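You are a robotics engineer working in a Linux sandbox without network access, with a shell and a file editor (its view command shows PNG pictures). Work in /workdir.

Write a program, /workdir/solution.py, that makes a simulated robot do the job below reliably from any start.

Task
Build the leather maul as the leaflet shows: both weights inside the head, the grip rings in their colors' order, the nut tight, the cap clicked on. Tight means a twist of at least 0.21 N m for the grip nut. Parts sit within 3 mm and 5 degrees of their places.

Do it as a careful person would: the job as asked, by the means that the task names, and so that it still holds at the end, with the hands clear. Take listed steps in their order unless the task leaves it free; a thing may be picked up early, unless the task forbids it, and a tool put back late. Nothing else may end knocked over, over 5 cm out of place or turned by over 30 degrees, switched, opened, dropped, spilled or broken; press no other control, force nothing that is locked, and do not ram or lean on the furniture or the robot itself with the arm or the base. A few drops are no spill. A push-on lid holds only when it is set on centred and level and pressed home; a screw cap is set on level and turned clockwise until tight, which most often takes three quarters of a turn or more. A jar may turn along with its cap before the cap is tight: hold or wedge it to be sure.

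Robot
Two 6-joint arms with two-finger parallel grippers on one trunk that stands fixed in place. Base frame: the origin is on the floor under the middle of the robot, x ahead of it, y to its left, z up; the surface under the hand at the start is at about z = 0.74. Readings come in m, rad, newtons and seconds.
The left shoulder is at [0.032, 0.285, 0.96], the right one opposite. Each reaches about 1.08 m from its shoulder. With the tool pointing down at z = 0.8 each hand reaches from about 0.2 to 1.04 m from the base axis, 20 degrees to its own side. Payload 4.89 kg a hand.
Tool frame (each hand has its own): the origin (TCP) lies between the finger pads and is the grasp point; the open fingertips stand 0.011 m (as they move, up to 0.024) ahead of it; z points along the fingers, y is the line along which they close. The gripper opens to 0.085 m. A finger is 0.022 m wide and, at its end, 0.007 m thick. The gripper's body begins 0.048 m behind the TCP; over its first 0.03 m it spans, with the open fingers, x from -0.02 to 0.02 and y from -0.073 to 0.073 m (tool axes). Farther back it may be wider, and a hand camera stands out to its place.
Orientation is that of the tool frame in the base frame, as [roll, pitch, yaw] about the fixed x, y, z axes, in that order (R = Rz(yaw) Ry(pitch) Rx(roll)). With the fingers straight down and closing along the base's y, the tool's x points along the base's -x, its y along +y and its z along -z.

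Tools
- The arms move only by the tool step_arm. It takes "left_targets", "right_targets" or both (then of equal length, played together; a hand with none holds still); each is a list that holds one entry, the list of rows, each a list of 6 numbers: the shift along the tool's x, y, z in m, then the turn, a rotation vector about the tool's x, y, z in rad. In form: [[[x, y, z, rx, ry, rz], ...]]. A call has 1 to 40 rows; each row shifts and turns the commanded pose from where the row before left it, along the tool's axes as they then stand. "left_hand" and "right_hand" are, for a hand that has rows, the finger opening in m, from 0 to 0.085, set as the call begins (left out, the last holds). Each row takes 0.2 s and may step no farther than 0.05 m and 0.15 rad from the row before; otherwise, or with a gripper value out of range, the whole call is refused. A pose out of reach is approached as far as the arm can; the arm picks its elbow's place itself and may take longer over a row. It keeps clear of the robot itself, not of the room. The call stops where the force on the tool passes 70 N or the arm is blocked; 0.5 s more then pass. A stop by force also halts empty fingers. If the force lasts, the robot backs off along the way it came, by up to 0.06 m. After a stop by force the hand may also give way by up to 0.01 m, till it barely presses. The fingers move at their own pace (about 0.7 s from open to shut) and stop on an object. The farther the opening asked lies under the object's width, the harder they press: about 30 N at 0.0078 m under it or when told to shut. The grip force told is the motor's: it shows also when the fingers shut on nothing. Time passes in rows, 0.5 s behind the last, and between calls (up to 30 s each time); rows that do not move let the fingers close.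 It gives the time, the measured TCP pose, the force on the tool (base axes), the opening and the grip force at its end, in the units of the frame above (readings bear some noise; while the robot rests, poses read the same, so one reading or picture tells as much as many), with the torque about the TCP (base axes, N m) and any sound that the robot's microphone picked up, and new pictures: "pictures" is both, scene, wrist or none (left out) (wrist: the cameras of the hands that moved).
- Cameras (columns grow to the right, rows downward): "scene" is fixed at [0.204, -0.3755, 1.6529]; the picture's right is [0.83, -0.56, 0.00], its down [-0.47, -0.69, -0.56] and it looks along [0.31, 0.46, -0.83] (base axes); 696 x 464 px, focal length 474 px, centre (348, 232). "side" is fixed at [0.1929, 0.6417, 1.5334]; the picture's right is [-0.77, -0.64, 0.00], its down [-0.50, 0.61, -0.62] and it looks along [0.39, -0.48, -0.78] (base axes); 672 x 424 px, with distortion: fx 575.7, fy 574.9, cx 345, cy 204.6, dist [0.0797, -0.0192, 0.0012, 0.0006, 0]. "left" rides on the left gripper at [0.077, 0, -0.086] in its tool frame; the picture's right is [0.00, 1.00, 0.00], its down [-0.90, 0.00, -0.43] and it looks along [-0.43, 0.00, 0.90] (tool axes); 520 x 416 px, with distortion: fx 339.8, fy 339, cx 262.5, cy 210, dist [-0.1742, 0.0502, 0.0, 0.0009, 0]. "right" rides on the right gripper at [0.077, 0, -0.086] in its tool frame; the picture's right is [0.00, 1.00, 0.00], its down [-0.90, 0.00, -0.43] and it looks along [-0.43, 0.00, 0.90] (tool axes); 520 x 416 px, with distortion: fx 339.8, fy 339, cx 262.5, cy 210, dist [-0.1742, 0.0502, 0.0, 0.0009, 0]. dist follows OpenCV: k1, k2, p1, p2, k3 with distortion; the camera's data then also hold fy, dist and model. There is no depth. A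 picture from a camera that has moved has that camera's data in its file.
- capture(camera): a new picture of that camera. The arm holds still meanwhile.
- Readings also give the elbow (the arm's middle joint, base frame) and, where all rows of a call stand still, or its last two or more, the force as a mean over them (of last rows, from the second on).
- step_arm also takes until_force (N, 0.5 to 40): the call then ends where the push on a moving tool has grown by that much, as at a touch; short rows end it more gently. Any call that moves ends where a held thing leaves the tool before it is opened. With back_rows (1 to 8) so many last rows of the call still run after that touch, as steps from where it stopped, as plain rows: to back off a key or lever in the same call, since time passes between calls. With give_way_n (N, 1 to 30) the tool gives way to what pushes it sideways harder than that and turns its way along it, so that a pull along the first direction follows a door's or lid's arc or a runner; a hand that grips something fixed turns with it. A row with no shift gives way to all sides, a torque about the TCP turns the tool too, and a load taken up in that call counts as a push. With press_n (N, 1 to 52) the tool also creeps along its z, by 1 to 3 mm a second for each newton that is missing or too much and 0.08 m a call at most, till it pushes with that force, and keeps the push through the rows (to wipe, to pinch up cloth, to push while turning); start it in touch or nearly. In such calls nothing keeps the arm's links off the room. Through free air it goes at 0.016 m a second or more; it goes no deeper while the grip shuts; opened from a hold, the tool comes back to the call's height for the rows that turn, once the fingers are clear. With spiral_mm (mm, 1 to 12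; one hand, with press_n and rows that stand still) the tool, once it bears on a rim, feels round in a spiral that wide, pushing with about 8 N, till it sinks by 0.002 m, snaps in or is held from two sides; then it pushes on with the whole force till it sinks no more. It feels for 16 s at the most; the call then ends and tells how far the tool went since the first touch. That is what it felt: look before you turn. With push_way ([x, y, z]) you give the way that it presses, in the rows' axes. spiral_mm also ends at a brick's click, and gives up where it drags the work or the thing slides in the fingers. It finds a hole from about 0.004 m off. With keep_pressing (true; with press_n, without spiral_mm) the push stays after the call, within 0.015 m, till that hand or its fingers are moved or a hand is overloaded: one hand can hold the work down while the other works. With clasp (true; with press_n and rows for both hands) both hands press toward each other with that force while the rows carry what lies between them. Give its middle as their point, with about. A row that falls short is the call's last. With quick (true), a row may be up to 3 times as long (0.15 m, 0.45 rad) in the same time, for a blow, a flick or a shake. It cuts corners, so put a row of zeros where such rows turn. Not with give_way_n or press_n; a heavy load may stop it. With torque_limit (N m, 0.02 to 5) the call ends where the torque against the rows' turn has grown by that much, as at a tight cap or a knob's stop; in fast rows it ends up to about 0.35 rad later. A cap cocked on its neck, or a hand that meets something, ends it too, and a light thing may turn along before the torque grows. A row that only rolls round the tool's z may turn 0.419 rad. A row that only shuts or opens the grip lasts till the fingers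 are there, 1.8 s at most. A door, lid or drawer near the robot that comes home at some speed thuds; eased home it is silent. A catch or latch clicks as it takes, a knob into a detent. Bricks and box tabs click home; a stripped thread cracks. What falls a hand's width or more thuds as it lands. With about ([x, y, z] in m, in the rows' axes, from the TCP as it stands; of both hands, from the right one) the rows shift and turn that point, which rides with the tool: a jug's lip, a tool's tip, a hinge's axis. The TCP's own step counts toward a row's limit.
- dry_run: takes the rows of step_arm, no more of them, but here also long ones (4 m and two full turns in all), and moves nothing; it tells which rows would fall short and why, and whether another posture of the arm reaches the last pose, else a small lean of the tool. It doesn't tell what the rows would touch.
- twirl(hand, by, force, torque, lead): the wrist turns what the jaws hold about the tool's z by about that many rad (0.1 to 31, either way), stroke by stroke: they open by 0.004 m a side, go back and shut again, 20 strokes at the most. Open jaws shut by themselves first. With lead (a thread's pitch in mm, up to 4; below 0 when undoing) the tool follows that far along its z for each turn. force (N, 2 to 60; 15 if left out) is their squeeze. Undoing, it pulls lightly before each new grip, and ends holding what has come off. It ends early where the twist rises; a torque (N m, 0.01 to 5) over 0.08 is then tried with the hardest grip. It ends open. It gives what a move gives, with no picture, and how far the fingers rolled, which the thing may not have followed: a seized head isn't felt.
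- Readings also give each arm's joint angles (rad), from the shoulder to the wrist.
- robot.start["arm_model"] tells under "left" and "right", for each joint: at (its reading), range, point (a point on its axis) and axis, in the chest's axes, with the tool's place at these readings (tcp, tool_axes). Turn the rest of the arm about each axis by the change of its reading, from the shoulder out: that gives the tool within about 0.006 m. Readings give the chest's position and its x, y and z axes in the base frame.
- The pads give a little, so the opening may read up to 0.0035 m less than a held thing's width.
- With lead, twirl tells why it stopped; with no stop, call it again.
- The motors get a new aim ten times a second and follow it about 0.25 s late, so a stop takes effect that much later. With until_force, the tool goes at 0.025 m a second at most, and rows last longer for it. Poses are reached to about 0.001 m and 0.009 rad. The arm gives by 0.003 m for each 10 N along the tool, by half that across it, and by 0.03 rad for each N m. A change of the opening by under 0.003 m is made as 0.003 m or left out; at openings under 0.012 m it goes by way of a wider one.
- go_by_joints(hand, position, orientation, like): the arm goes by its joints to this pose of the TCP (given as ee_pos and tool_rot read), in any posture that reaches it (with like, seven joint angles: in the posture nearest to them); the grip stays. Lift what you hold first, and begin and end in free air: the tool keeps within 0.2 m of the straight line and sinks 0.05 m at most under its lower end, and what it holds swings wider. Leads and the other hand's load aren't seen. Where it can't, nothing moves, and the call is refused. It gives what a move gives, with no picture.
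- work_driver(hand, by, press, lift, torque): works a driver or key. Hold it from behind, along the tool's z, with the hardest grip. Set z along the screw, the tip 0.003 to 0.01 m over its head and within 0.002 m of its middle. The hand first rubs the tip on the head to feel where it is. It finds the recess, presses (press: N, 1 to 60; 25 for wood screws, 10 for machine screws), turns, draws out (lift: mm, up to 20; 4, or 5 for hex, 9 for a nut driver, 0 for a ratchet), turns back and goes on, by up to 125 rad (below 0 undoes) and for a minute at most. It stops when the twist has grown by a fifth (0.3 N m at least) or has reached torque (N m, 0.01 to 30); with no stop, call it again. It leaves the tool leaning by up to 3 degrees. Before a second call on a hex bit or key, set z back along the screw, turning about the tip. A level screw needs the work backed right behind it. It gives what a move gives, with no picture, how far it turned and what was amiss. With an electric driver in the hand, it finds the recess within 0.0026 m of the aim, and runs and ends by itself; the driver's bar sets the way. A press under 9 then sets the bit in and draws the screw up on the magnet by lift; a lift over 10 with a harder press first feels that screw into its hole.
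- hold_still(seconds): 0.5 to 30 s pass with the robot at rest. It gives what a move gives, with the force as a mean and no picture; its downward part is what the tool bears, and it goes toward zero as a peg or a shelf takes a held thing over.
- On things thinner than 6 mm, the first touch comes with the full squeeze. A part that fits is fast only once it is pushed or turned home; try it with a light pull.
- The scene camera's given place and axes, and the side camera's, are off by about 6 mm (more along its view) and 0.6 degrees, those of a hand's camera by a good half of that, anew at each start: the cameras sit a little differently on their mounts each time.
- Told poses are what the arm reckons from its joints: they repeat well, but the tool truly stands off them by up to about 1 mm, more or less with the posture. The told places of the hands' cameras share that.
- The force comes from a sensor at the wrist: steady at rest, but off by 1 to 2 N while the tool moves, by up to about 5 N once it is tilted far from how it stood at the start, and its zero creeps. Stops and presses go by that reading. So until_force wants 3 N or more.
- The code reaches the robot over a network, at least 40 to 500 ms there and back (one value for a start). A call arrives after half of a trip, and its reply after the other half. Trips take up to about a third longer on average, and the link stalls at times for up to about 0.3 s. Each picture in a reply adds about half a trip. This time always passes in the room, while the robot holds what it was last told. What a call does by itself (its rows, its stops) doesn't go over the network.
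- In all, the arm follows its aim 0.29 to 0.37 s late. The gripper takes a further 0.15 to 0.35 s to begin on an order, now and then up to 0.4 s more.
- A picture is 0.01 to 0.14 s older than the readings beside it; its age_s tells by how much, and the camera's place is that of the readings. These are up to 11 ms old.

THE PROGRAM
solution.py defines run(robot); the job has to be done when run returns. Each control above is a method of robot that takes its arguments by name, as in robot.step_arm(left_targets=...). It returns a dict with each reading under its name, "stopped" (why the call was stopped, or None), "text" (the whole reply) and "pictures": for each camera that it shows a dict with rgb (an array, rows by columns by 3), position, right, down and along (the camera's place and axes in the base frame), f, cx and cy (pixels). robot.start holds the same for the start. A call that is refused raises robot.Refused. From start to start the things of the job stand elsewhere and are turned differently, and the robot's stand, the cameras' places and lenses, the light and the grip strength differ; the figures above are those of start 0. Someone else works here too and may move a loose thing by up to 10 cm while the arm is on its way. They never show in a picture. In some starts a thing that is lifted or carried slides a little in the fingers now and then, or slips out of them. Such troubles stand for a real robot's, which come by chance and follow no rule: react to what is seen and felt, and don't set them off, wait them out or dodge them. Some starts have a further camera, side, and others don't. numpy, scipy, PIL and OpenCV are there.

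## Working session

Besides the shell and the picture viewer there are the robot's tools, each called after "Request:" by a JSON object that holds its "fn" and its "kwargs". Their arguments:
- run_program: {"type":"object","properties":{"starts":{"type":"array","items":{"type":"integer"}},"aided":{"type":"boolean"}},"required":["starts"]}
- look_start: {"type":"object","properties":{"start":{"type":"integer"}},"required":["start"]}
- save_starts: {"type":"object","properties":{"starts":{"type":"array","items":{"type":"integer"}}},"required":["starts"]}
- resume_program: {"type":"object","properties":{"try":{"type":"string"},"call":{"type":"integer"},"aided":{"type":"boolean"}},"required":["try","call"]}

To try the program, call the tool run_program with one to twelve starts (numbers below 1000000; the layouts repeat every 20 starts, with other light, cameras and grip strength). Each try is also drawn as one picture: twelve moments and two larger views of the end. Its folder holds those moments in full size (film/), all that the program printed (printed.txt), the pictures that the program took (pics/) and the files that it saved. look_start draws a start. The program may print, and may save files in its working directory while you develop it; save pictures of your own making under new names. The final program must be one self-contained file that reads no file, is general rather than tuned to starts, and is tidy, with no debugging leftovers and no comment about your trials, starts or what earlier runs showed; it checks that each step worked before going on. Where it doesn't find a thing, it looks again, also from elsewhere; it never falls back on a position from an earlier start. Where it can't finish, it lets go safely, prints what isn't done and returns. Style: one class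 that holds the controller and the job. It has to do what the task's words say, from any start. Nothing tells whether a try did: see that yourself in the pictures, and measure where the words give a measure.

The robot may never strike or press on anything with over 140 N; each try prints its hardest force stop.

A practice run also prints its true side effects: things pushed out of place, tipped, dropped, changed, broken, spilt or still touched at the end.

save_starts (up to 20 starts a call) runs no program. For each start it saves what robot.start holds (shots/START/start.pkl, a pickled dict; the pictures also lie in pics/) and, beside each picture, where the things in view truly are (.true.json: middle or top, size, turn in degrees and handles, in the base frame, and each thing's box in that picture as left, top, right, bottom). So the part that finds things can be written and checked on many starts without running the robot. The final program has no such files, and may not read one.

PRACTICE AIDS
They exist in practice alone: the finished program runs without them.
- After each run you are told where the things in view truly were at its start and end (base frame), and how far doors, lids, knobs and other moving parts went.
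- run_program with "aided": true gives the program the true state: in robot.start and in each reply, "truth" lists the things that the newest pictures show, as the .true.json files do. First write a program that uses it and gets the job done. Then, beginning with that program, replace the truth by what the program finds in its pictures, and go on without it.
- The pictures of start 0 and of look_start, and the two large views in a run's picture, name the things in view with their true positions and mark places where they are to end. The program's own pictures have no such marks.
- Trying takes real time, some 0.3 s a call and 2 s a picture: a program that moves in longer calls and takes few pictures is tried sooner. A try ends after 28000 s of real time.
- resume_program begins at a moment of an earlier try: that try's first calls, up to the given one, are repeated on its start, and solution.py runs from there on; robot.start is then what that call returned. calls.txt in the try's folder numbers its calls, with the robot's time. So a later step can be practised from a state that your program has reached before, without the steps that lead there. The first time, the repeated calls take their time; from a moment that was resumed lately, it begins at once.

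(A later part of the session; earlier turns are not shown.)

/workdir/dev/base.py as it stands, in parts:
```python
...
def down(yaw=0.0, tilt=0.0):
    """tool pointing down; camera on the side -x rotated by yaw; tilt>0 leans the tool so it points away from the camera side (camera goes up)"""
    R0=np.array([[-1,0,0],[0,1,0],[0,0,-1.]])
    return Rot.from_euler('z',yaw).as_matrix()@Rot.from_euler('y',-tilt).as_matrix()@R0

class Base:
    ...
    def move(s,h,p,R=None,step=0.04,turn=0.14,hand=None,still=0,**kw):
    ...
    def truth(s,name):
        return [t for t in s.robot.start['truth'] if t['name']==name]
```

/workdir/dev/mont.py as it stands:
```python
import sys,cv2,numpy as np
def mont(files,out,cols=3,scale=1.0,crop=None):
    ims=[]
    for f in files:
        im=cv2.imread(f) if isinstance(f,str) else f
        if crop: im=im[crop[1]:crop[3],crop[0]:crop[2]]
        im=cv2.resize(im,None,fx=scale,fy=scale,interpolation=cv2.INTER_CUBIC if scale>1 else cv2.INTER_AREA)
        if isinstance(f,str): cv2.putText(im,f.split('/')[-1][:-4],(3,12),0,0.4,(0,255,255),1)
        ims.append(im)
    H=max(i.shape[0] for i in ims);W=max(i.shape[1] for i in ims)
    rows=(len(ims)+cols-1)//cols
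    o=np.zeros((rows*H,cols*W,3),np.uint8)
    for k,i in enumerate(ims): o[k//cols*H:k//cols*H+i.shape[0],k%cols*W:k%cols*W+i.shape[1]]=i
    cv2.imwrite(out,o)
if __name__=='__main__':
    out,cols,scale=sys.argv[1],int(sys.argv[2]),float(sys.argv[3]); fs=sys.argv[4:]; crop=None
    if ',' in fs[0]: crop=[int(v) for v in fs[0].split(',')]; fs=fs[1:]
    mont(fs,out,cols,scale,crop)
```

View /workdir/tmp/a.png

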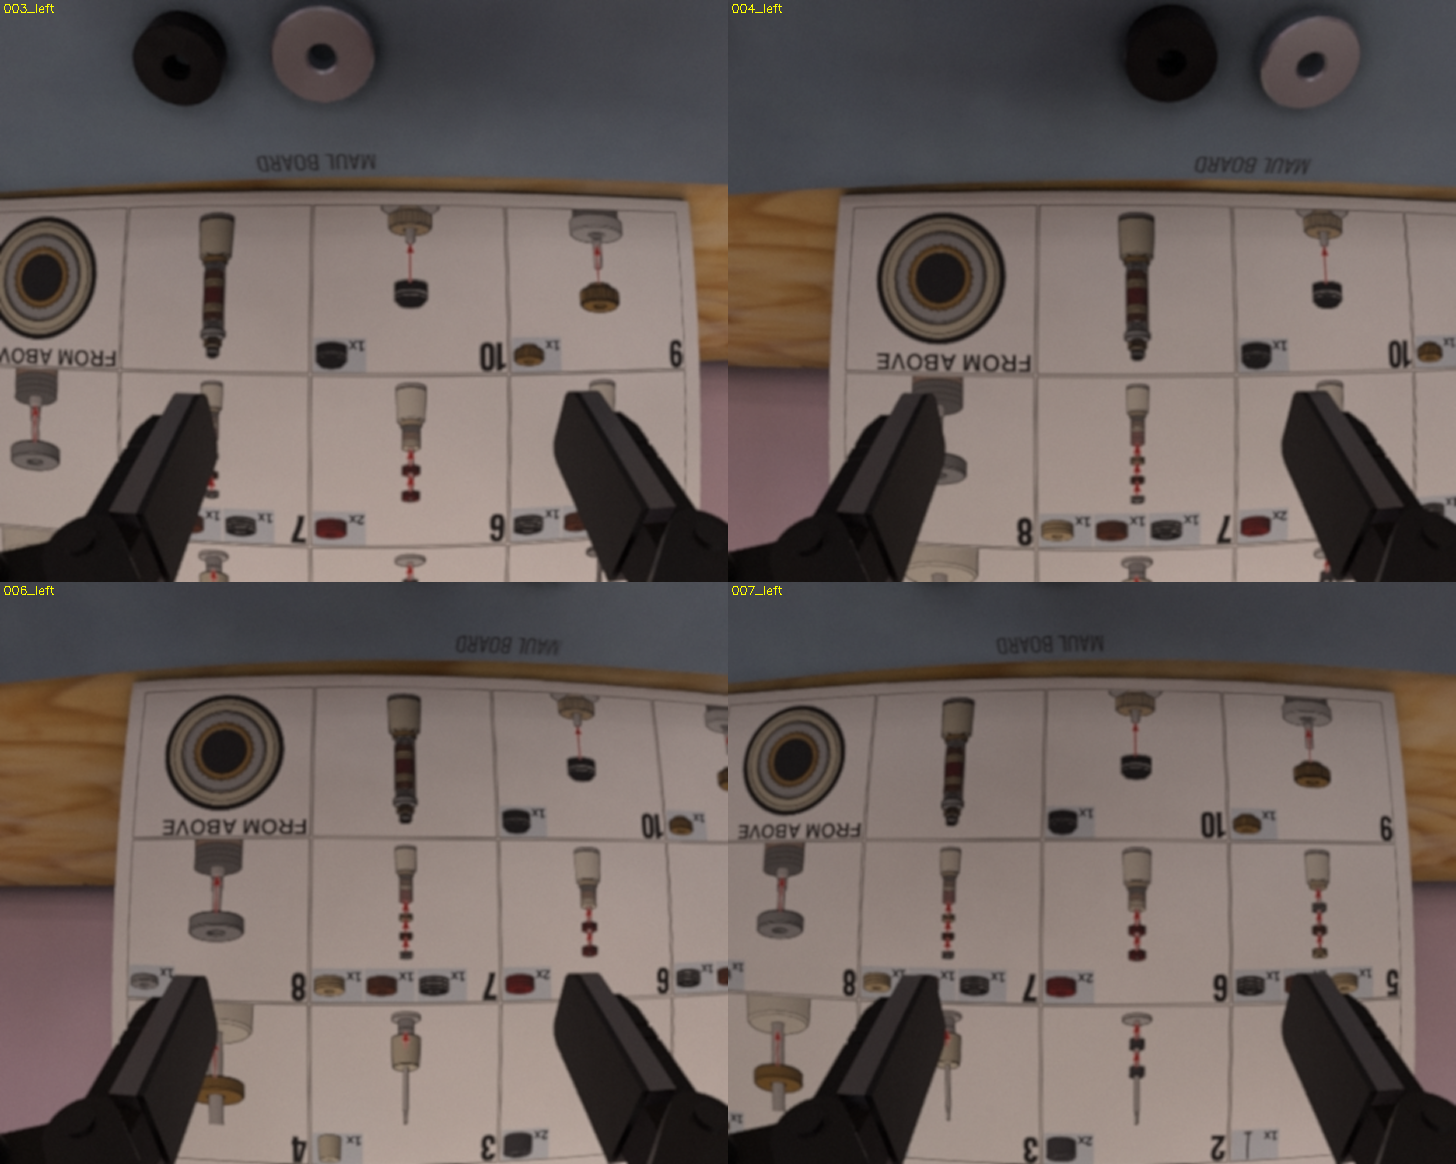

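View /workdir/tmp/b.png

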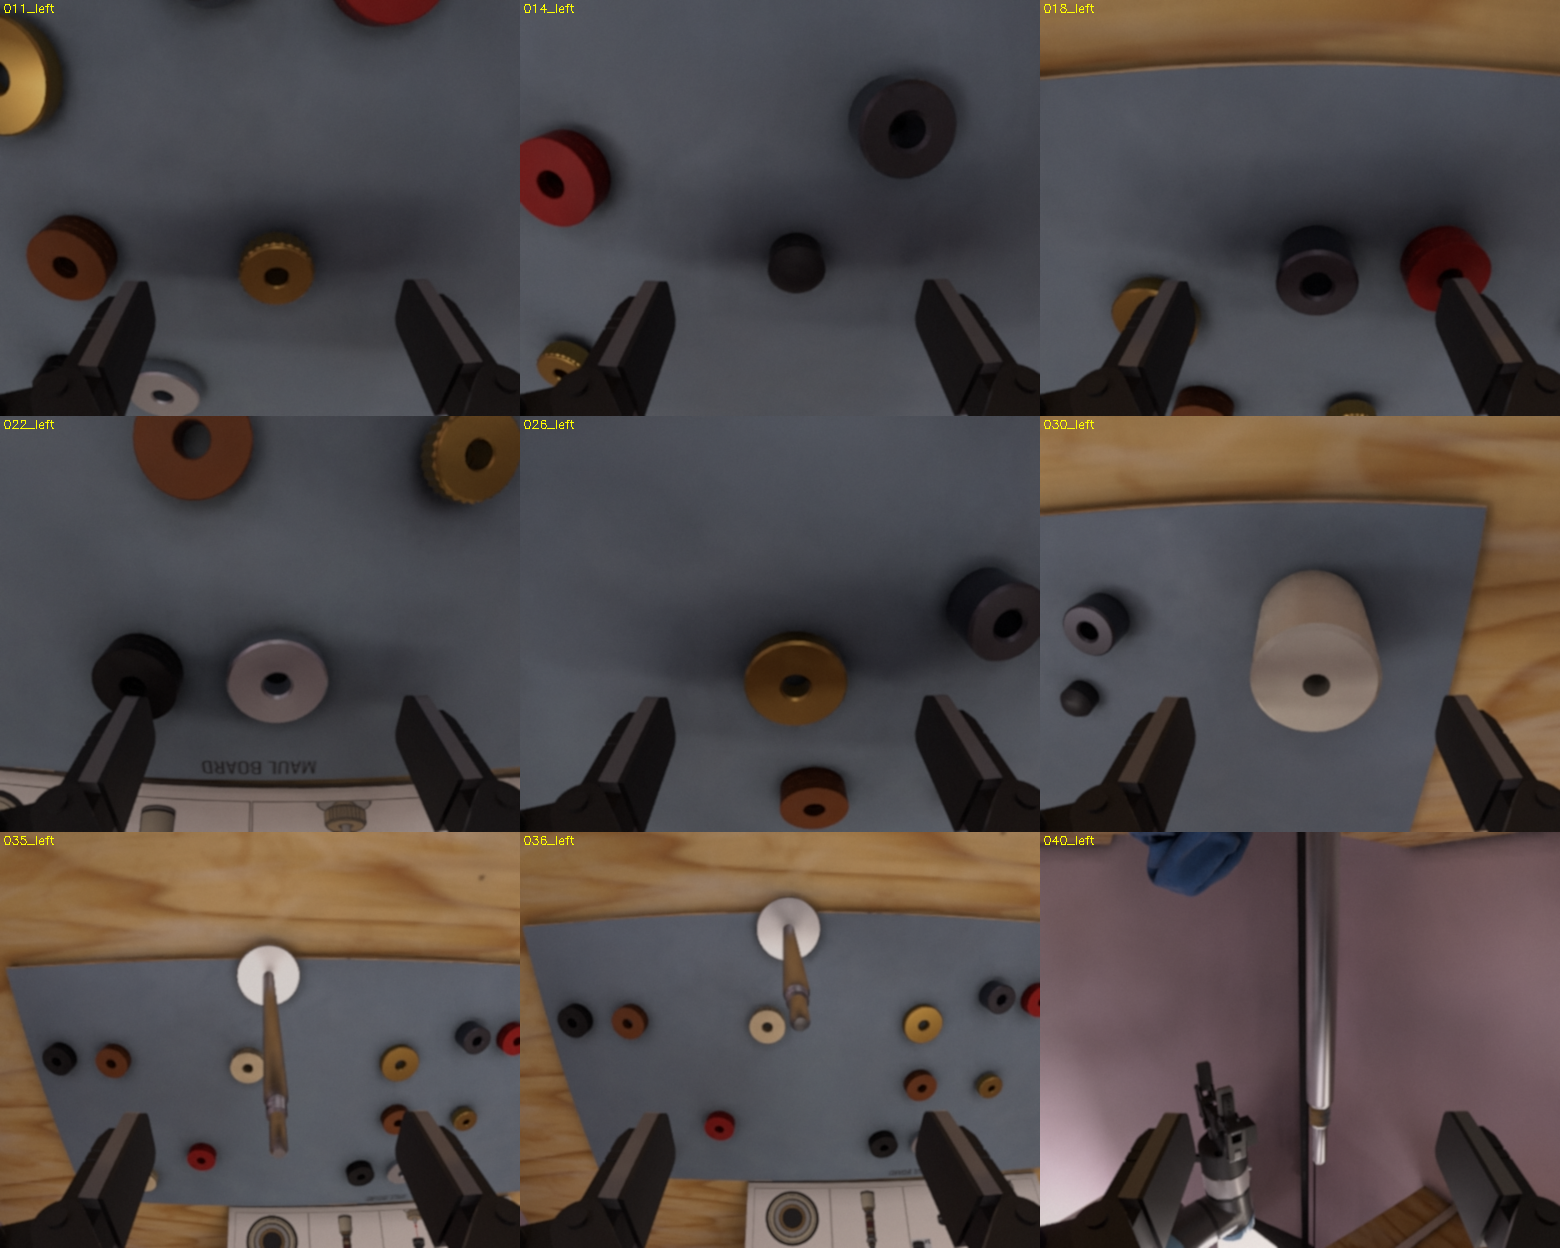

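```bash
cd /workdir; cat > dev/cam.py <<'E'
import json,cv2,numpy as np
def load(f):
    c=json.load(open(f[:-4]+'.json'))
    for k in('position','right','down','along'): c[k]=np.array(c[k])
    c['rgb']=cv2.imread(f)[...,::-1].copy()
    return c
def KD(c):
    return np.array([[c['f'],0,c['cx']],[0,c.get('fy',c['f']),c['cy']],[0,0,1.]]),np.array(c.get('dist',[0,0,0,0,0.]),float)
def proj(c,P):
    P=np.atleast_2d(P); R=np.array([c['right'],c['down'],c['along']]); Q=(P-c['position'])@R.T
    K,D=KD(c); x=Q[:,0]/Q[:,2];y=Q[:,1]/Q[:,2];r2=x*x+y*y
    k=1+D[0]*r2+D[1]*r2**2+D[4]*r2**3
    return np.c_[K[0,0]*(x*k+2*D[2]*x*y+D[3]*(r2+2*x*x))+K[0,2],K[1,1]*(y*k+D[2]*(r2+2*y*y)+2*D[3]*x*y)+K[1,2]]
def ortho(c,o,u,v,n,m,s):
    a,b=np.meshgrid((np.arange(n)-n//2)*s,(np.arange(m)-m//2)*s)
    P=np.array(o)+a[...,None]*np.array(u)+b[...,None]*np.array(v)
    q=proj(c,P.reshape(-1,3)).reshape(m,n,2).astype(np.float32)
    return cv2.remap(c['rgb'],q[...,0],q[...,1],cv2.INTER_CUBIC)
E
cat > tmp/m.py <<'E'
import sys; sys.path.insert(0,'dev')
from cam import *; from mont import mont
P='runs/002_start0/pics/'
ims=[]
def grid(im):
    im=np.clip(im[...,::-1].astype(float)*1.7,0,255).astype(np.uint8).copy()
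    for k in range(0,im.shape[0],25):
        for j in range(0,im.shape[1],25): cv2.circle(im,(j,k),1,(0,255,0),-1)
    return im
for n,p in zip((11,14,18,22,26,30),([0.659,0.156,0.767],[0.594,0.274,0.768],[0.554,0.135,0.772],[0.742,0.098,0.762],[0.585,0.063,0.762],[0.542,0.423,0.812])):
    ims.append(grid(ortho(load(P+f'{n:03d}_left.png'),p,[0,-1,0],[-1,0,0],300,300,0.0002)))
ims.append(grid(ortho(load(P+f'014_left.png'),[0.557,0.187,0.7655],[0,-1,0],[-1,0,0],300,300,0.0002)))
ims.append(grid(ortho(load(P+f'022_left.png'),[0.657,0.073,0.7655],[0,-1,0],[-1,0,0],300,300,0.0002)))
c=load(P+'040_left.png'); d=np.array([0.495,-0.071,0.95])-c['position']; d[2]=0; d/=np.linalg.norm(d)
ims.append(grid(ortho(c,[0.495,-0.071,0.954],np.cross(d,[0,0,1]),[0,0,-1],300,300,0.0002))//2)
c=load(P+'035_left.png')
ims.append(grid(ortho(c,[0.495,-0.071,0.954],[0,-1,0],[0,0,-1],300,300,0.0002)))
mont(ims,'tmp/a.png',5,1)
E
python3 tmp/m.py
```

```text
(no output)
```

View /workdir/tmp/a.png

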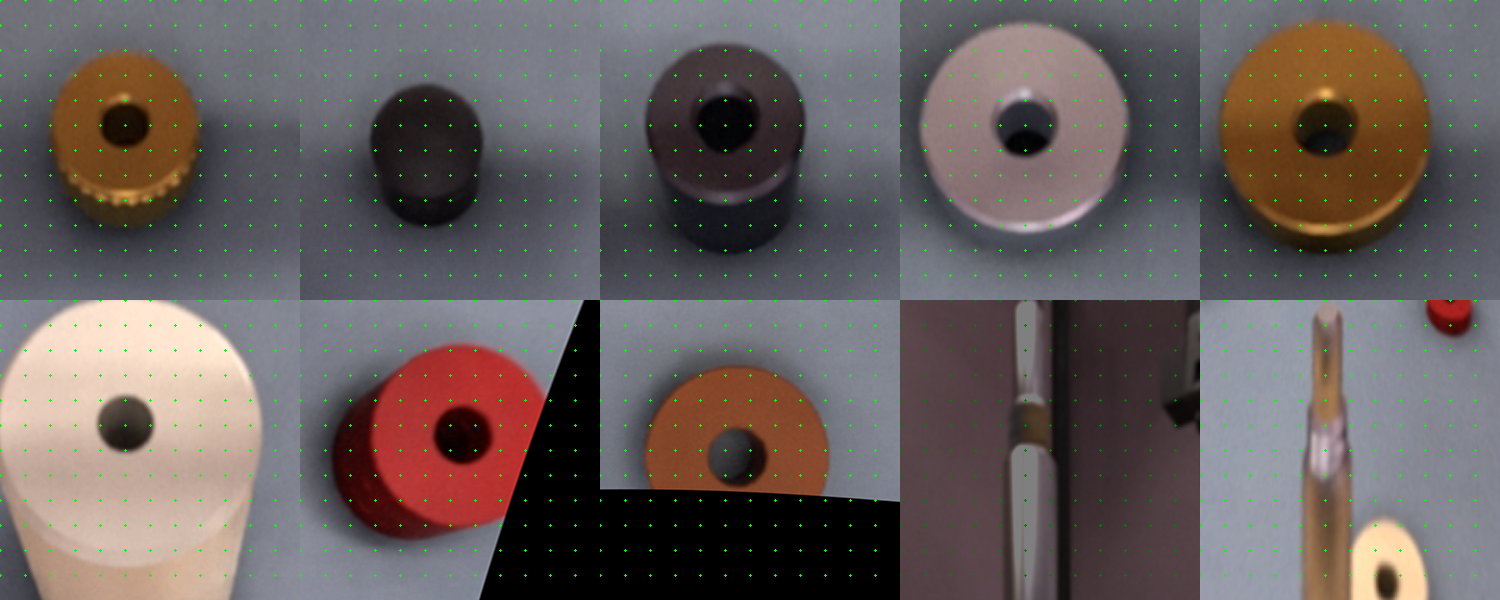

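```bash
cd /workdir; cat > dev/e2.py <<'E'
def run(robot):
    b=Base(robot)
    core=np.array(b.truth('maul core')[0]['centre'])
    def snd():
        for l in b.last['text'].split('\n'):
            if not (l.startswith('left') or l.startswith('right') or l.startswith('chest') or l.startswith('time')): print('   TEXT',l)
    used=[]
    seq=['maul weight']*2+['maul head','brass collar']+[c+' grip ring' for c in 'black brown cream red red cream brown black'.split()]+['pommel disc','grip nut']
    home={'left':[0.55,0.3,1.05],'right':[0.55,-0.35,1.05]}
    prev=None
    for name in seq:
        t=[t for t in b.truth(name) if t not in used][0]; used.append(t)
        p=np.array(t['centre']); h='left' if p[1]>core[1] else 'right'
        if prev and prev!=h: b.move(prev,home[prev],down())
        prev=h
        print('=====',name,h)
        w=t['size'][0]; H=t['size'][2]
        yaw=0
        if abs(p[1]-0.135)<0.003 or abs(p[1]-0.043)<0.003 or abs(p[1]+0.29)<0.003 or abs(p[1]+0.229)<0.003 and p[0]<0.6: yaw=-1.2 if h=='left' else 1.2
        if abs(p[1]+0.091)<0.002: yaw=0.0
        R=down(yaw)
        gz=0.777 if H<0.03 else 0.81
        b.move(h,[p[0],p[1],1.04],R,hand=w+0.016)
        b.move(h,[p[0],p[1],gz+0.03],R)
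        b.move(h,[p[0],p[1],gz],R,until_force=8)
        b.move(h,[p[0],p[1],gz],R,hand=w-0.009,still=3,pictures='wrist')
        b.move(h,[p[0],p[1],1.05],R)
        off=gz-0.752
        b.move(h,[core[0],core[1],max(1.05,0.974+off+0.01)],R)
        b.move(h,[core[0],core[1],0.974+off+0.005],R,still=2,pictures='wrist')
        b.move(h,[core[0],core[1],0.974-0.042],R,step=0.005,until_force=4,pictures='wrist'); snd()
        if name=='grip nut': break
        b.move(h,b.cmd[h][0],R,hand=w+0.012,still=3); snd()
        b.move(h,[core[0],core[1],1.05],R,pictures='wrist'); snd()
    robot.capture(camera='scene')
E
cat dev/base.py dev/e2.py > solution.py
```

```text
(no output)
```

Request:
{"fn": "run_program", "kwargs": {"starts": [0], "aided": true}}

```text
start 0: the program ran to its end; ended at 310 s after 145 calls; force stops 1, the hardest at 70 N; side effects: maul nut is still touched; picture: runs/003_start0/film.png
truly, at the start (base frame, m): maul core middle [0.495, -0.071, 0.863], turned -81.0 degrees; maul weight middle [0.554, 0.135, 0.762], turned -6.0 degrees; maul weight middle [0.539, 0.306, 0.762], turned -35.0 degrees; maul head middle [0.542, 0.423, 0.782], turned 48.0 degrees; brass collar middle [0.585, 0.063, 0.757], turned 27.0 degrees; black grip ring middle [0.741, 0.043, 0.759], turned -74.0 degrees; brown grip ring middle [0.58, -0.229, 0.759], turned -127.0 degrees; cream grip ring middle [0.751, -0.228, 0.759], turned -105.0 degrees; red grip ring middle [0.557, 0.187, 0.759], turned 98.0 degrees; red grip ring middle [0.71, -0.149, 0.759], turned 24.0 degrees; cream grip ring middle [0.585, -0.091, 0.759], turned -90.0 degrees; brown grip ring middle [0.657, 0.073, 0.759], turned -118.0 degrees; black grip ring middle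 [0.578, -0.29, 0.759], turned -71.0 degrees; pommel disc middle [0.742, 0.098, 0.757], turned 88.0 degrees; grip nut middle [0.659, 0.156, 0.759], turned 160.0 degrees; end cap middle [0.594, 0.274, 0.76], turned -128.0 degrees
truly, at the end (base frame, m): maul core middle [0.492, -0.071, 0.863], turned -82.0 degrees; maul weight middle [0.493, -0.071, 0.77], turned 0.0 degrees; maul weight middle [0.542, 0.307, 0.762], turned -38.0 degrees; maul head middle [0.492, -0.072, 0.79], turned 42.0 degrees; brass collar middle [0.492, -0.071, 0.825], turned 24.0 degrees; black grip ring middle [0.492, -0.071, 0.837], turned -75.0 degrees; brown grip ring middle [0.493, -0.071, 0.85], turned -125.0 degrees; cream grip ring middle [0.493, -0.071, 0.863], turned -105.0 degrees; red grip ring middle [0.493, -0.071, 0.877], turned 90.0 degrees; red grip ring middle [0.493, -0.071, 0.89], turned 25.0 degrees; cream grip ring middle [0.585, -0.091, 0.759], turned -90.0 degrees; brown grip ring middle [0.493, -0.071, 0.904], turned -103.0 degrees; black grip ring middle [0.493, -0.071, 0.917], turned -66.0 degrees; pommel disc middle [0.493, -0.071, 0.929], turned 88.0 degrees; grip nut middle [0.495, -0.071, 0.981], turned 161.0 degrees; end cap middle [0.594, 0.274, 0.76], turned -128.0 degrees
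[-0.2, -0.3, -0.5] open 0.0389 29.5 stop None t 282.0
left -> [ 0.495 -0.071  1.05 ] err [-0.1  0.7 -0.2] [0.09 0.11 0.09] F [-0.2, -0.1, -0.4] open 0.0389 29.2 stop None t 284.4
left -> [ 0.495 -0.071  1.004] err [-0.1  0.1  0. ] [0.09 0.11 0.09] F [-0.5, -0.4, -0.1] open 0.0389 29.4 stop None t 285.9
left -> [ 0.495 -0.071  0.932] err [-0.7 -0.1 17. ] [0.09 0.11 0.02] F [-1.3, -0.4, 1.2] open 0.0389 28.8 stop stopped in row 14 (left hand): the force on the tool changed by as much as was asked; the commanded pose now lies on the row's line, as far along as the tool got t 289.3
   TEXT stops so far: 1, the hardest at 70 N
   TEXT stopped in row 14 (left hand): the force on the tool changed by as much as was asked; the commanded pose now lies on the row's line, as far along as the tool got
left -> [ 0.4943 -0.0711  0.949 ] err [ 0.8  0.6 -0.2] [0.09 0.11 0.02] F [-0.4, -0.3, 0.0] open 0.0508 0.0 stop None t 290.9
   TEXT stops so far: 1, the hardest at 70 N
left -> [ 0.495 -0.071  1.05 ] err [ 0.2  0.2 -0.3] [0.09 0.11 0.09] F [-0.1, -0.1, -0.2] open 0.0508 0.0 stop None t 292.3
   TEXT stops so far: 1, the hardest at 70 N
===== grip nut left
left -> [0.659 0.156 1.04 ] err [ 0.   1.  -0.3] [-0.03  0.23  0.02] F [-0.8, -0.7, -0.2] open 0.0439 0.1 stop None t 294.7
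left -> [0.659 0.156 0.807] err [ 0.6  0.8 -0.3] [0.09 0.11 0.09] F [-0.4, -0.1, 0.5] open 0.0439 0.1 stop None t 297.5
left -> [0.659 0.156 0.777] err [0.3 1.1 0.4] [0.09 0.11 0.09] F [-0.3, -0.4, 0.2] open 0.0439 0.1 stop None t 300.4
left -> [0.659 0.156 0.777] err [0.3 1.1 0.5] [0.09 0.11 0.09] F [-0.2, -0.2, 0.0] open 0.0277 29.0 stop None t 302.6
left -> [0.659 0.156 1.05 ] err [0.1 1.  0.2] [0.09 0.11 0.09] F [-0.5, -0.1, -0.9] open 0.0277 29.2 stop None t 304.8
left -> [ 0.495 -0.071  1.05 ] err [ 0.1  0.1 -0.3] [0.09 0.11 0.09] F [-0.3, -0.1, -0.7] open 0.0277 29.8 stop None t 307.1
left -> [ 0.495 -0.071  1.004] err [0.6 0.1 0.2] [0.09 0.11 0.09] F [-0.4, -0.6, -0.5] open 0.0277 29.2 stop None t 308.7
left -> [ 0.495 -0.071  0.932] err [ 0.7  0.  66.2] [0.09 0.11 0.09] F [-0.8, -0.3, -0.6] open 0.0274 29.0 stop stopped in row 3 (left hand): the force on the tool changed by as much as was asked; the commanded pose now lies on the row's line, as far along as the tool got t 310.1
   TEXT stops so far: 1, the hardest at 70 N
   TEXT stopped in row 3 (left hand): the force on the tool changed by as much as was asked; the commanded pose now lies on the row's line, as far along as the tool got
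```

```bash
cd /workdir; grep -v "stops so far" runs/003_start0/printed.txt | cut -c1-210 | sed 's/the force on the tool changed by as much.*got/TOUCH/' | head -75; grep TEXT runs/003_start0/printed.txt | sort | uniq -c | cut -c1-200
```

```text
===== maul weight left
left -> [0.554 0.135 1.04 ] err [ 0.1 -0.7  0.1] [ 0.21  0.1  -0.32] F [-0.4, 0.2, 0.3] open 0.0464 0.0 stop None t 2.7
left -> [0.554 0.135 0.807] err [ 0.5 -0.2  0. ] [ 0.23  0.19 -0.26] F [-0.1, -0.3, 0.8] open 0.0464 0.0 stop None t 4.6
left -> [0.554 0.135 0.777] err [ 0.6 -0.2  0.5] [ 0.21  0.1  -0.26] F [0.0, -0.2, 0.4] open 0.0464 0.0 stop None t 6.6
left -> [0.554 0.135 0.777] err [ 0.5 -0.2  0.5] [ 0.21  0.1  -0.26] F [-0.2, 0.1, 0.5] open 0.0299 29.4 stop None t 9.2
left -> [0.554 0.135 1.05 ] err [-0.7  0.1  0.6] [ 0.21  0.1  -0.26] F [-0.4, 0.0, -0.9] open 0.0299 29.3 stop None t 11.4
left -> [ 0.495 -0.071  1.05 ] err [-0.2 -0.2  0.5] [ 0.21  0.1  -0.26] F [-0.1, 0.4, -0.7] open 0.0299 29.9 stop None t 13.4
left -> [ 0.495 -0.071  1.004] err [-0.1 -0.2  0.2] [ 0.21  0.1  -0.26] F [0.1, 0.0, -0.4] open 0.0299 29.8 stop None t 14.9
left -> [ 0.495 -0.071  0.932] err [ 0.  -0.2  0.6] [ 0.21  0.1  -0.26] F [-0.5, -0.1, -0.4] open 0.0299 29.2 stop None t 18.8
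left -> [ 0.495 -0.071  0.932] err [ 0.  -0.3 -0.1] [ 0.21  0.1  -0.26] F [-0.7, -0.1, 0.7] open 0.0421 0.0 stop None t 20.8
   TEXT heard: thud
left -> [ 0.495 -0.071  1.05 ] err [-0.2 -0.2  0.1] [ 0.21  0.1  -0.26] F [-0.5, -0.1, 0.0] open 0.0421 0.2 stop None t 22.1
===== maul weight left
left -> [0.539 0.306 1.04 ] err [-0.1  0.   0.1] [-0.32 -0.17 -0.09] F [-0.3, -0.5, 0.7] open 0.0461 0.1 stop None t 25.0
left -> [0.539 0.306 0.807] err [-0.1 -0.1  0.5] [-0.09 -0.23 -0.21] F [-0.3, -0.5, 0.6] open 0.0461 0.0 stop None t 26.9
left -> [0.539 0.306 0.777] err [0.  0.1 0.2] [-0.09 -0.23 -0.21] F [-0.2, -0.7, 0.3] open 0.0461 0.0 stop None t 28.9
left -> [0.539 0.306 0.777] err [-0.1  0.1  0.2] [-0.09 -0.23 -0.21] F [-0.5, -0.7, 0.2] open 0.0299 24.2 stop None t 31.0
left -> [0.539 0.306 1.05 ] err [  0.    0.2 -66.4] [-0.09 -0.4  -0.21] F [-0.2, -0.1, 0.2] open 0.0212 0.0 stop stopped in row 6 (left hand): the held thing left the tool; the commanded pose is now the measure
left -> [ 0.495 -0.071  1.05 ] err [-0.3  0.2 -0.9] [ 0.09 -0.17 -0.21] F [-0.3, 0.0, 0.0] open 0.0212 0.1 stop None t 35.7
left -> [ 0.495 -0.071  1.004] err [ 0.3  0.  -0.2] [-0.09 -0.17 -0.21] F [-0.2, 0.0, 0.3] open 0.0212 0.1 stop None t 37.2
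left -> [ 0.495 -0.071  0.932] err [-0.7  0.1 -0.4] [-0.09 -0.17 -0.21] F [-0.1, -0.3, 0.4] open 0.0212 0.1 stop None t 41.0
left -> [ 0.495 -0.071  0.932] err [-0.7  0.1 -0.3] [-0.09 -0.17 -0.21] F [-0.1, -0.4, 0.3] open 0.0421 0.1 stop None t 43.2
left -> [ 0.495 -0.071  1.05 ] err [-0.1 -0.1 -0.2] [-0.09 -0.29 -0.21] F [-0.4, -0.1, -0.1] open 0.0421 0.0 stop None t 44.6
===== maul head left
left -> [0.542 0.423 1.04 ] err [-0.1  0.7 -0.3] [ 0.02  0.23 -0.21] F [-0.3, -0.1, 0.2] open 0.0713 0.1 stop None t 48.0
left -> [0.542 0.423 0.84 ] err [-0.9  0.3 -0.5] [ 0.21  0.29 -0.21] F [0.0, 0.1, 0.4] open 0.0713 0.0 stop None t 49.7
left -> [0.542 0.423 0.81 ] err [-0.6  0.5 -0.2] [ 0.21  0.23 -0.21] F [-0.1, -0.1, 0.4] open 0.0713 0.0 stop None t 51.7
left -> [0.542 0.423 0.81 ] err [-0.5  0.4  0. ] [ 0.09  0.23 -0.21] F [-0.2, -0.2, 0.9] open 0.054 29.3 stop None t 53.8
left -> [0.542 0.423 1.05 ] err [-0.8  0.3 -0.5] [ 0.21  0.23 -0.21] F [-0.6, 0.1, -1.4] open 0.0536 29.1 stop None t 55.8
left -> [ 0.495 -0.071  1.05 ] err [-0.3 -0.3 -0.8] [-0.09  0.11 -0.09] F [-0.7, 0.0, -1.0] open 0.0536 29.1 stop None t 59.2
left -> [ 0.495 -0.071  1.037] err [ 0.1  0.  -0.8] [-0.09  0.   -0.09] F [-0.1, 0.0, -0.8] open 0.0536 29.2 stop None t 60.6
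left -> [ 0.495 -0.071  0.932] err [ 0.   0.1 -0.7] [-0.09  0.   -0.09] F [-0.3, 0.1, -0.3] open 0.0536 29.8 stop None t 65.6
left -> [ 0.495 -0.071  0.932] err [ 0.   0.1 -0.7] [-0.09  0.   -0.09] F [-0.5, 0.0, 0.8] open 0.0673 0.2 stop None t 67.6
left -> [ 0.495 -0.071  1.05 ] err [-0.7  0.4 -0.3] [-0.09  0.   -0.09] F [-0.3, 0.1, -0.3] open 0.0673 0.1 stop None t 69.0
===== brass collar left
left -> [0.585 0.063 1.04 ] err [-0.1  0.5 -0.7] [-0.21  0.11 -0.21] F [-0.4, -0.1, 0.1] open 0.0565 0.0 stop None t 70.8
left -> [0.585 0.063 0.807] err [ 0.5  0.4 -0.2] [-0.09  0.11 -0.09] F [-0.4, -0.2, 0.4] open 0.0565 0.0 stop None t 72.8
left -> [0.585 0.063 0.777] err [ 0.1  0.7 -0.6] [-0.09  0.11 -0.09] F [-0.5, -0.3, 0.5] open 0.0565 0.0 stop None t 74.7
left -> [0.585 0.063 0.777] err [-0.1  0.7 -0.6] [-0.09  0.   -0.09] F [-0.5, -0.4, 0.6] open 0.04 24.2 stop None t 76.9
left -> [0.585 0.063 1.05 ] err [-0.3  0.6 -0.9] [-0.09  0.11 -0.09] F [-0.4, -0.4, -0.9] open 0.04 23.5 stop None t 79.1
left -> [ 0.495 -0.071  1.05 ] err [-0.2  0.4 -1.1] [-0.02  0.11 -0.09] F [-0.1, -0.1, -0.6] open 0.04 24.1 stop None t 80.8
left -> [ 0.495 -0.071  1.004] err [ 0.   0.4 -0.5] [-0.09  0.   -0.09] F [-0.3, -0.1, -0.4] open 0.04 24.3 stop None t 82.4
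left -> [ 0.495 -0.071  0.932] err [ 0.4  0.1 -0.8] [-0.09  0.11 -0.09] F [-0.6, -0.2, -0.5] open 0.04 23.5 stop None t 86.2
left -> [ 0.495 -0.071  0.932] err [ 0.4  0.1 -0.8] [-0.09  0.11 -0.09] F [-0.5, -0.1, 0.6] open 0.0526 0.0 stop None t 88.2
left -> [ 0.495 -0.071  1.05 ] err [ 0.   0.2 -0.8] [-0.09  0.   -0.09] F [-0.2, -0.2, -0.1] open 0.0526 0.1 stop None t 89.6
===== black grip ring left
left -> [0.741 0.043 1.04 ] err [-0.3  0.1 -1. ] [ 0.09  0.25 -0.03] F [-0.3, -0.6, 0.8] open 0.0493 0.1 stop None t 92.2
left -> [0.741 0.043 0.807] err [ 0.4  0.2 -0.2] [0.13 0.15 0.08] F [0.0, -0.5, 0.4] open 0.0493 0.0 stop None t 94.1
left -> [0.741 0.043 0.777] err [-0.1  0.6  0. ] [0.13 0.15 0.08] F [-0.1, -0.5, 0.4] open 0.0493 0.1 stop None t 96.1
left -> [0.741 0.043 0.777] err [-0.1  0.7  0. ] [0.13 0.15 0.08] F [-0.2, -0.5, 0.3] open 0.0335 29.4 stop None t 98.7
left -> [0.741 0.043 1.05 ] err [-0.2  0.7 -0.5] [0.19 0.3  0.08] F [0.3, -0.3, -0.2] open 0.0335 29.0 stop None t 100.9
left -> [ 0.495 -0.071  1.05 ] err [-0.8  0.7 -0.9] [0.13 0.15 0.08] F [0.2, -0.1, 0.2] open 0.0335 29.2 stop None t 103.0
left -> [ 0.495 -0.071  1.004] err [-0.4  0.8 -0.2] [-0.07 -0.13  0.02] F [-0.2, -0.3, 0.3] open 0.0335 29.4 stop None t 104.6
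left -> [ 0.495 -0.071  0.932] err [-0.6  0.7 -0.5] [-0.07 -0.13  0.02] F [0.4, -0.7, 0.6] open 0.0335 29.1 stop None t 108.4
left -> [ 0.495 -0.071  0.932] err [-0.5  0.7 -0.6] [-0.07 -0.13  0.02] F [-0.3, -0.1, 0.6] open 0.0457 0.0 stop None t 110.4
left -> [ 0.495 -0.071  1.05 ] err [-0.5  0.6  0.2] [-0.07 -0.13  0.02] F [-0.5, -0.2, 0.2] open 0.0457 0.1 stop None t 111.7
left -> [0.55 0.3  1.05] err [-0.3  1.2  0. ] [-0.09  0.11  0.21] F [-0.5, -0.3, 0.3] open 0.0457 0.0 stop None t 114.6
===== brown grip ring right
right -> [ 0.58  -0.229  1.04 ] err [0.1 0.1 0.1] [-0.27 -0.06  0.15] F [-0.8, -0.2, 0.1] open 0.05 0.1 stop None t 117.1
right -> [ 0.58  -0.229  0.807] err [-0.6 -0.5  0.2] [-0.14 -0.04  0.03] F [-0.4, 0.2, -0.3] open 0.05 0.0 stop None t 119.0
right -> [ 0.58  -0.229  0.777] err [-0.6 -0.5  0.5] [-0.14 -0.04  0.03] F [-0.3, 0.0, 0.4] open 0.05 0.0 stop None t 121.0
right -> [ 0.58  -0.229  0.777] err [-0.7 -0.5  0.7] [-0.18 -0.15  0.03] F [-0.3, 0.3, 0.5] open 0.0328 28.6 stop None t 123.2
right -> [ 0.58  -0.229  1.05 ] err [-0.7 -0.7  0.2] [-0.14 -0.04  0.03] F [-0.1, -0.4, -0.6] open 0.0328 29.1 stop None t 125.4
right -> [ 0.495 -0.071  1.05 ] err [-0.8 -0.3  0.6] [-0.14 -0.04  0.03] F [0.2, 0.0, -0.5] open 0.0328 29.3 stop None t 127.1
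right -> [ 0.495 -0.071  1.004] err [-0.4 -0.5  0.2] [-0.14 -0.04  0.03] F [0.5, -0.5, -0.5] open 0.0328 29.0 stop None t 128.7
right -> [ 0.495 -0.071  0.932] err [ 0.1 -0.5  0.6] [-0.14 -0.04  0.03] F [0.2, -0.2, -0.1] open 0.0328 29.4 stop None t 132.5
right -> [ 0.495 -0.071  0.932] err [ 0.1 -0.6  0.7] [-0.14 -0.04  0.03] F [0.1, -0.3, -0.2] open 0.0461 0.1 stop None t 134.5
right -> [ 0.495 -0.071  1.05 ] err [-1.  -0.2  0.8] [-0.18 -0.15  0.03] F [-0.3, 0.0, -0.4] open 0.0461 0.1 stop None t 135.8
===== cream grip ring right
right -> [ 0.751 -0.228  1.04 ] err [-0.4 -0.6  0.7] [-0.15  0.11 -0.09] F [-0.2, 0.1, 0.1] open 0.05 0.1 stop None t 138.4
right -> [ 0.751 -0.228  0.807] err [0.2 0.4 0.7] [-0.26 -0.11 -0.09] F [-0.5, 0.0, -1.0] open 0.05 0.1 stop None t 140.4
right -> [ 0.751 -0.228  0.777] err [-0.4 -0.7  0.5] [-0.26 -0.11 -0.09] F [0.6, 0.4, 0.8] open 0.05 0.2 stop None t 142.3
right -> [ 0.751 -0.228  0.777] err [-0.5 -0.7  0.5] [-0.26 -0.11 -0.09] F [0.7, 0.2, 0.8] open 0.0328 29.7 stop None t 144.5
right -> [ 0.751 -0.228  1.05 ] err [ 0.1 -0.3  0.2] [-0.26  0.   -0.09] F [0.3, -0.3, -0.3] open 0.0328 29.6 stop None t 146.7
right -> [ 0.495 -0.071  1.05 ] err [-1.3 -0.5  0.3] [-0.26 -0.11 -0.09] F [0.1, -0.5, -0.3] open 0.0328 29.4 stop None t 149.1
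      1    TEXT heard: thud
      1    TEXT stopped in row 14 (left hand): the force on the tool changed by as much as was asked; the commanded pose now lies on the row's line, as far along as the tool got
      1    TEXT stopped in row 3 (left hand): the force on the tool changed by as much as was asked; the commanded pose now lies on the row's line, as far along as the tool got
      1    TEXT stopped in row 7 (left hand): the force on the tool changed by as much as was asked; the commanded pose now lies on the row's line, as far along as the tool got
      1    TEXT stopped in row 7 (right hand): the force on the tool changed by as much as was asked; the commanded pose now lies on the row's line, as far along as the tool got
     13    TEXT stops so far: 1, the hardest at 70 N
```

View /workdir/runs/003_start0/film.png

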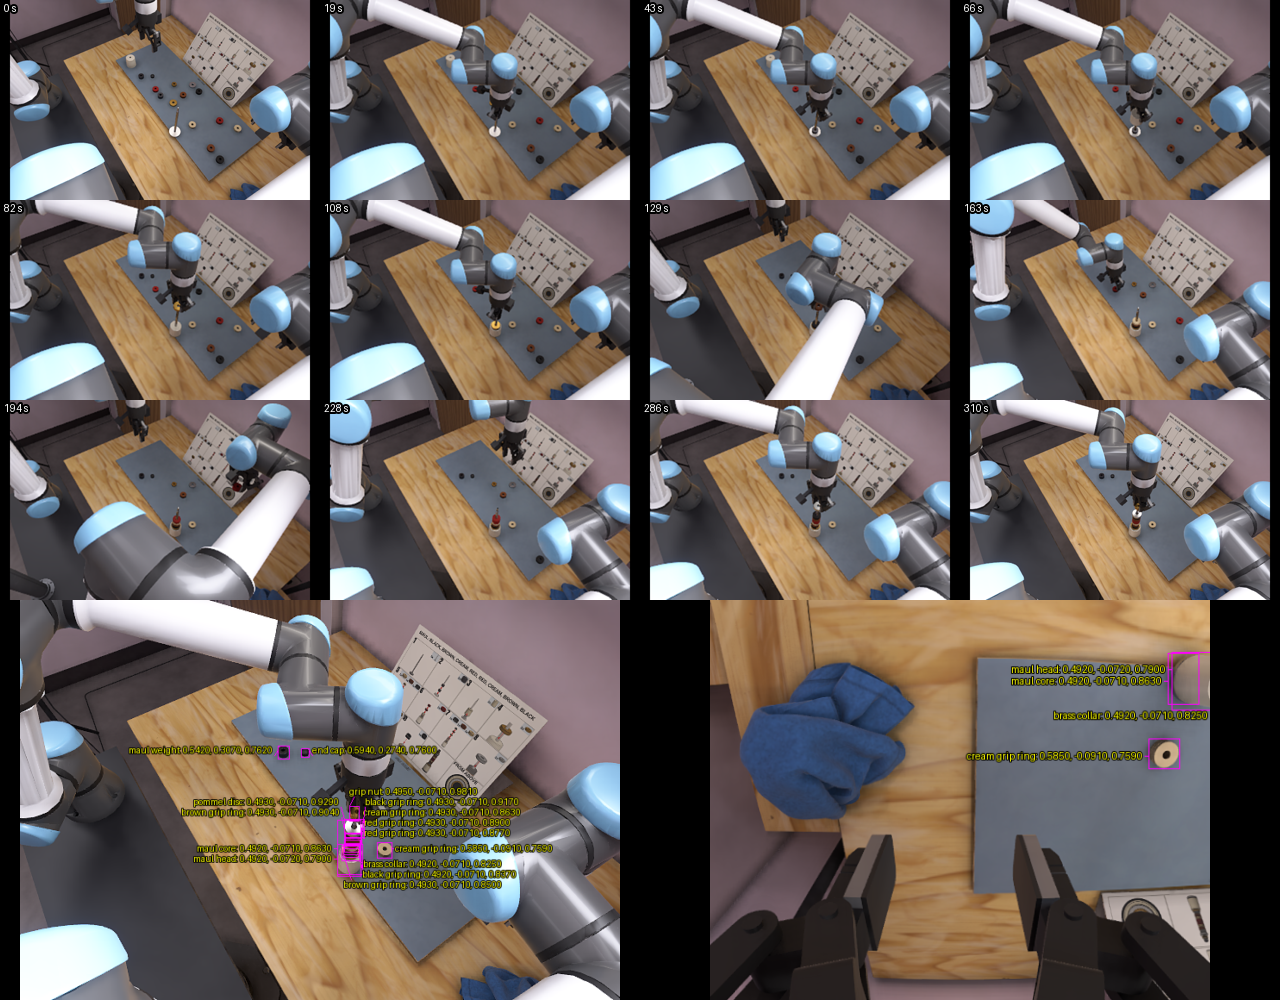

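```bash
cd /workdir; grep -v "stops so far" runs/003_start0/printed.txt | sed 's/the force on the tool changed by as much.*got/TOUCH/' | grep -n "stopped\|=====" | grep -v TEXT | cut -c1-330; ls runs/003_start0/pics | grep png | tr '\n' ' '
```

```text
1:===== maul weight left
13:===== maul weight left
18:left -> [0.539 0.306 1.05 ] err [  0.    0.2 -66.4] [-0.09 -0.4  -0.21] F [-0.2, -0.1, 0.2] open 0.0212 0.0 stop stopped in row 6 (left hand): the held thing left the tool; the commanded pose is now the measured one t 32.8
24:===== maul head left
35:===== brass collar left
46:===== black grip ring left
58:===== brown grip ring right
69:===== cream grip ring right
81:===== red grip ring left
93:===== red grip ring right
104:===== cream grip ring right
107:right -> [ 0.585 -0.091  0.777] err [ 0.  -1.  34.7] [0.2  1.32 0.09] F [-1.2, -0.6, 3.8] open 0.0497 0.1 stop stopped in row 1 (right hand): TOUCH t 209.2
108:right -> [ 0.585 -0.091  0.777] err [19.   5.2 32.3] [3.49 3.42 1.19] F [0.4, 0.1, 0.4] open 0.0248 0.0 stop stopped in row 4 (right hand): the force on the tool passed its limit at 70 N (the readings are from after the stop); the commanded pose is now the measured one t 211.3
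116:===== brown grip ring left
124:left -> [ 0.495 -0.071  0.932] err [-1.   0.1 47.9] [0.09 0.11 0.09] F [-1.3, -0.4, 0.1] open 0.0331 28.3 stop stopped in row 7 (left hand): TOUCH t 243.0
129:===== black grip ring right
137:right -> [ 0.495 -0.071  0.932] err [-4.2  1.4 49.3] [-0.2  -1.62 -0.14] F [0.2, -0.5, -1.2] open 0.0335 29.1 stop stopped in row 7 (right hand): TOUCH t 265.6
142:===== pommel disc left
150:left -> [ 0.495 -0.071  0.932] err [-0.7 -0.1 17. ] [0.09 0.11 0.02] F [-1.3, -0.4, 1.2] open 0.0389 28.8 stop stopped in row 14 (left hand): TOUCH t 289.3
154:===== grip nut left
162:left -> [ 0.495 -0.071  0.932] err [ 0.7  0.  66.2] [0.09 0.11 0.09] F [-0.8, -0.3, -0.6] open 0.0274 29.0 stop stopped in row 3 (left hand): TOUCH t 310.1
000_left.png 000_right.png 000_scene.png 000_side.png 005_left.png 009_left.png 010_left.png 013_left.png 018_left.png 022_left.png 024_left.png 027_left.png 032_left.png 036_left.png 037_left.png 040_left.png 045_left.png 049_left.png 051_left.png 054_left.png 059_left.png 063_left.png 064_left.png 067_left.png 074_right.png 077_right.png 079_right.png 081_right.png 086_right.png 090_right.png 091_right.png 094_right.png 100_left.png 103_left.png 105_left.png 107_left.png 113_right.png 117_right.png 118_right.png 120_right.png 125_right.png 128_right.png 130_right.png 132_right.png 138_left.png 141_left.png 143_left.png 145_left.png 151_right.png 154_right.png 155_right.png 157_right.png 163_left.png 166_left.png 168_left.png 170_left.png 174_left.png 178_left.png 179_left.png 180_scene.png 
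```

```bash
cd /workdir; grep -v "stops so far" runs/003_start0/printed.txt | sed -n 105,106p | cut -c1-200; ls runs/003_start0/film; P=runs/003_start0/pics; python3 dev/mont.py tmp/b.png 3 1 $P/005_left.png $P/009_left.png $P/013_left.png $P/036_left.png $P/063_left.png $P/077_right.png $P/125_right.png $P/141_left.png $P/178_left.png
```

```text
right -> [ 0.585 -0.091  1.04 ] err [ 0.  -1.1  0.4] [ 0.09 -0.   -0.09] F [-0.3, -0.4, -0.2] open 0.0497 0.2 stop None t 206.1
right -> [ 0.585 -0.091  0.807] err [ 0.2 -0.9  5.1] [0.38 0.92 0.09] F [-2.3, -0.8, 11.2] open 0.0497 0.1 stop None t 208.1
00_0s.png
01_19s.png
02_43s.png
03_66s.png
04_82s.png
05_108s.png
06_129s.png
07_163s.png
08_194s.png
09_228s.png
10_286s.png
11_310s.png
```

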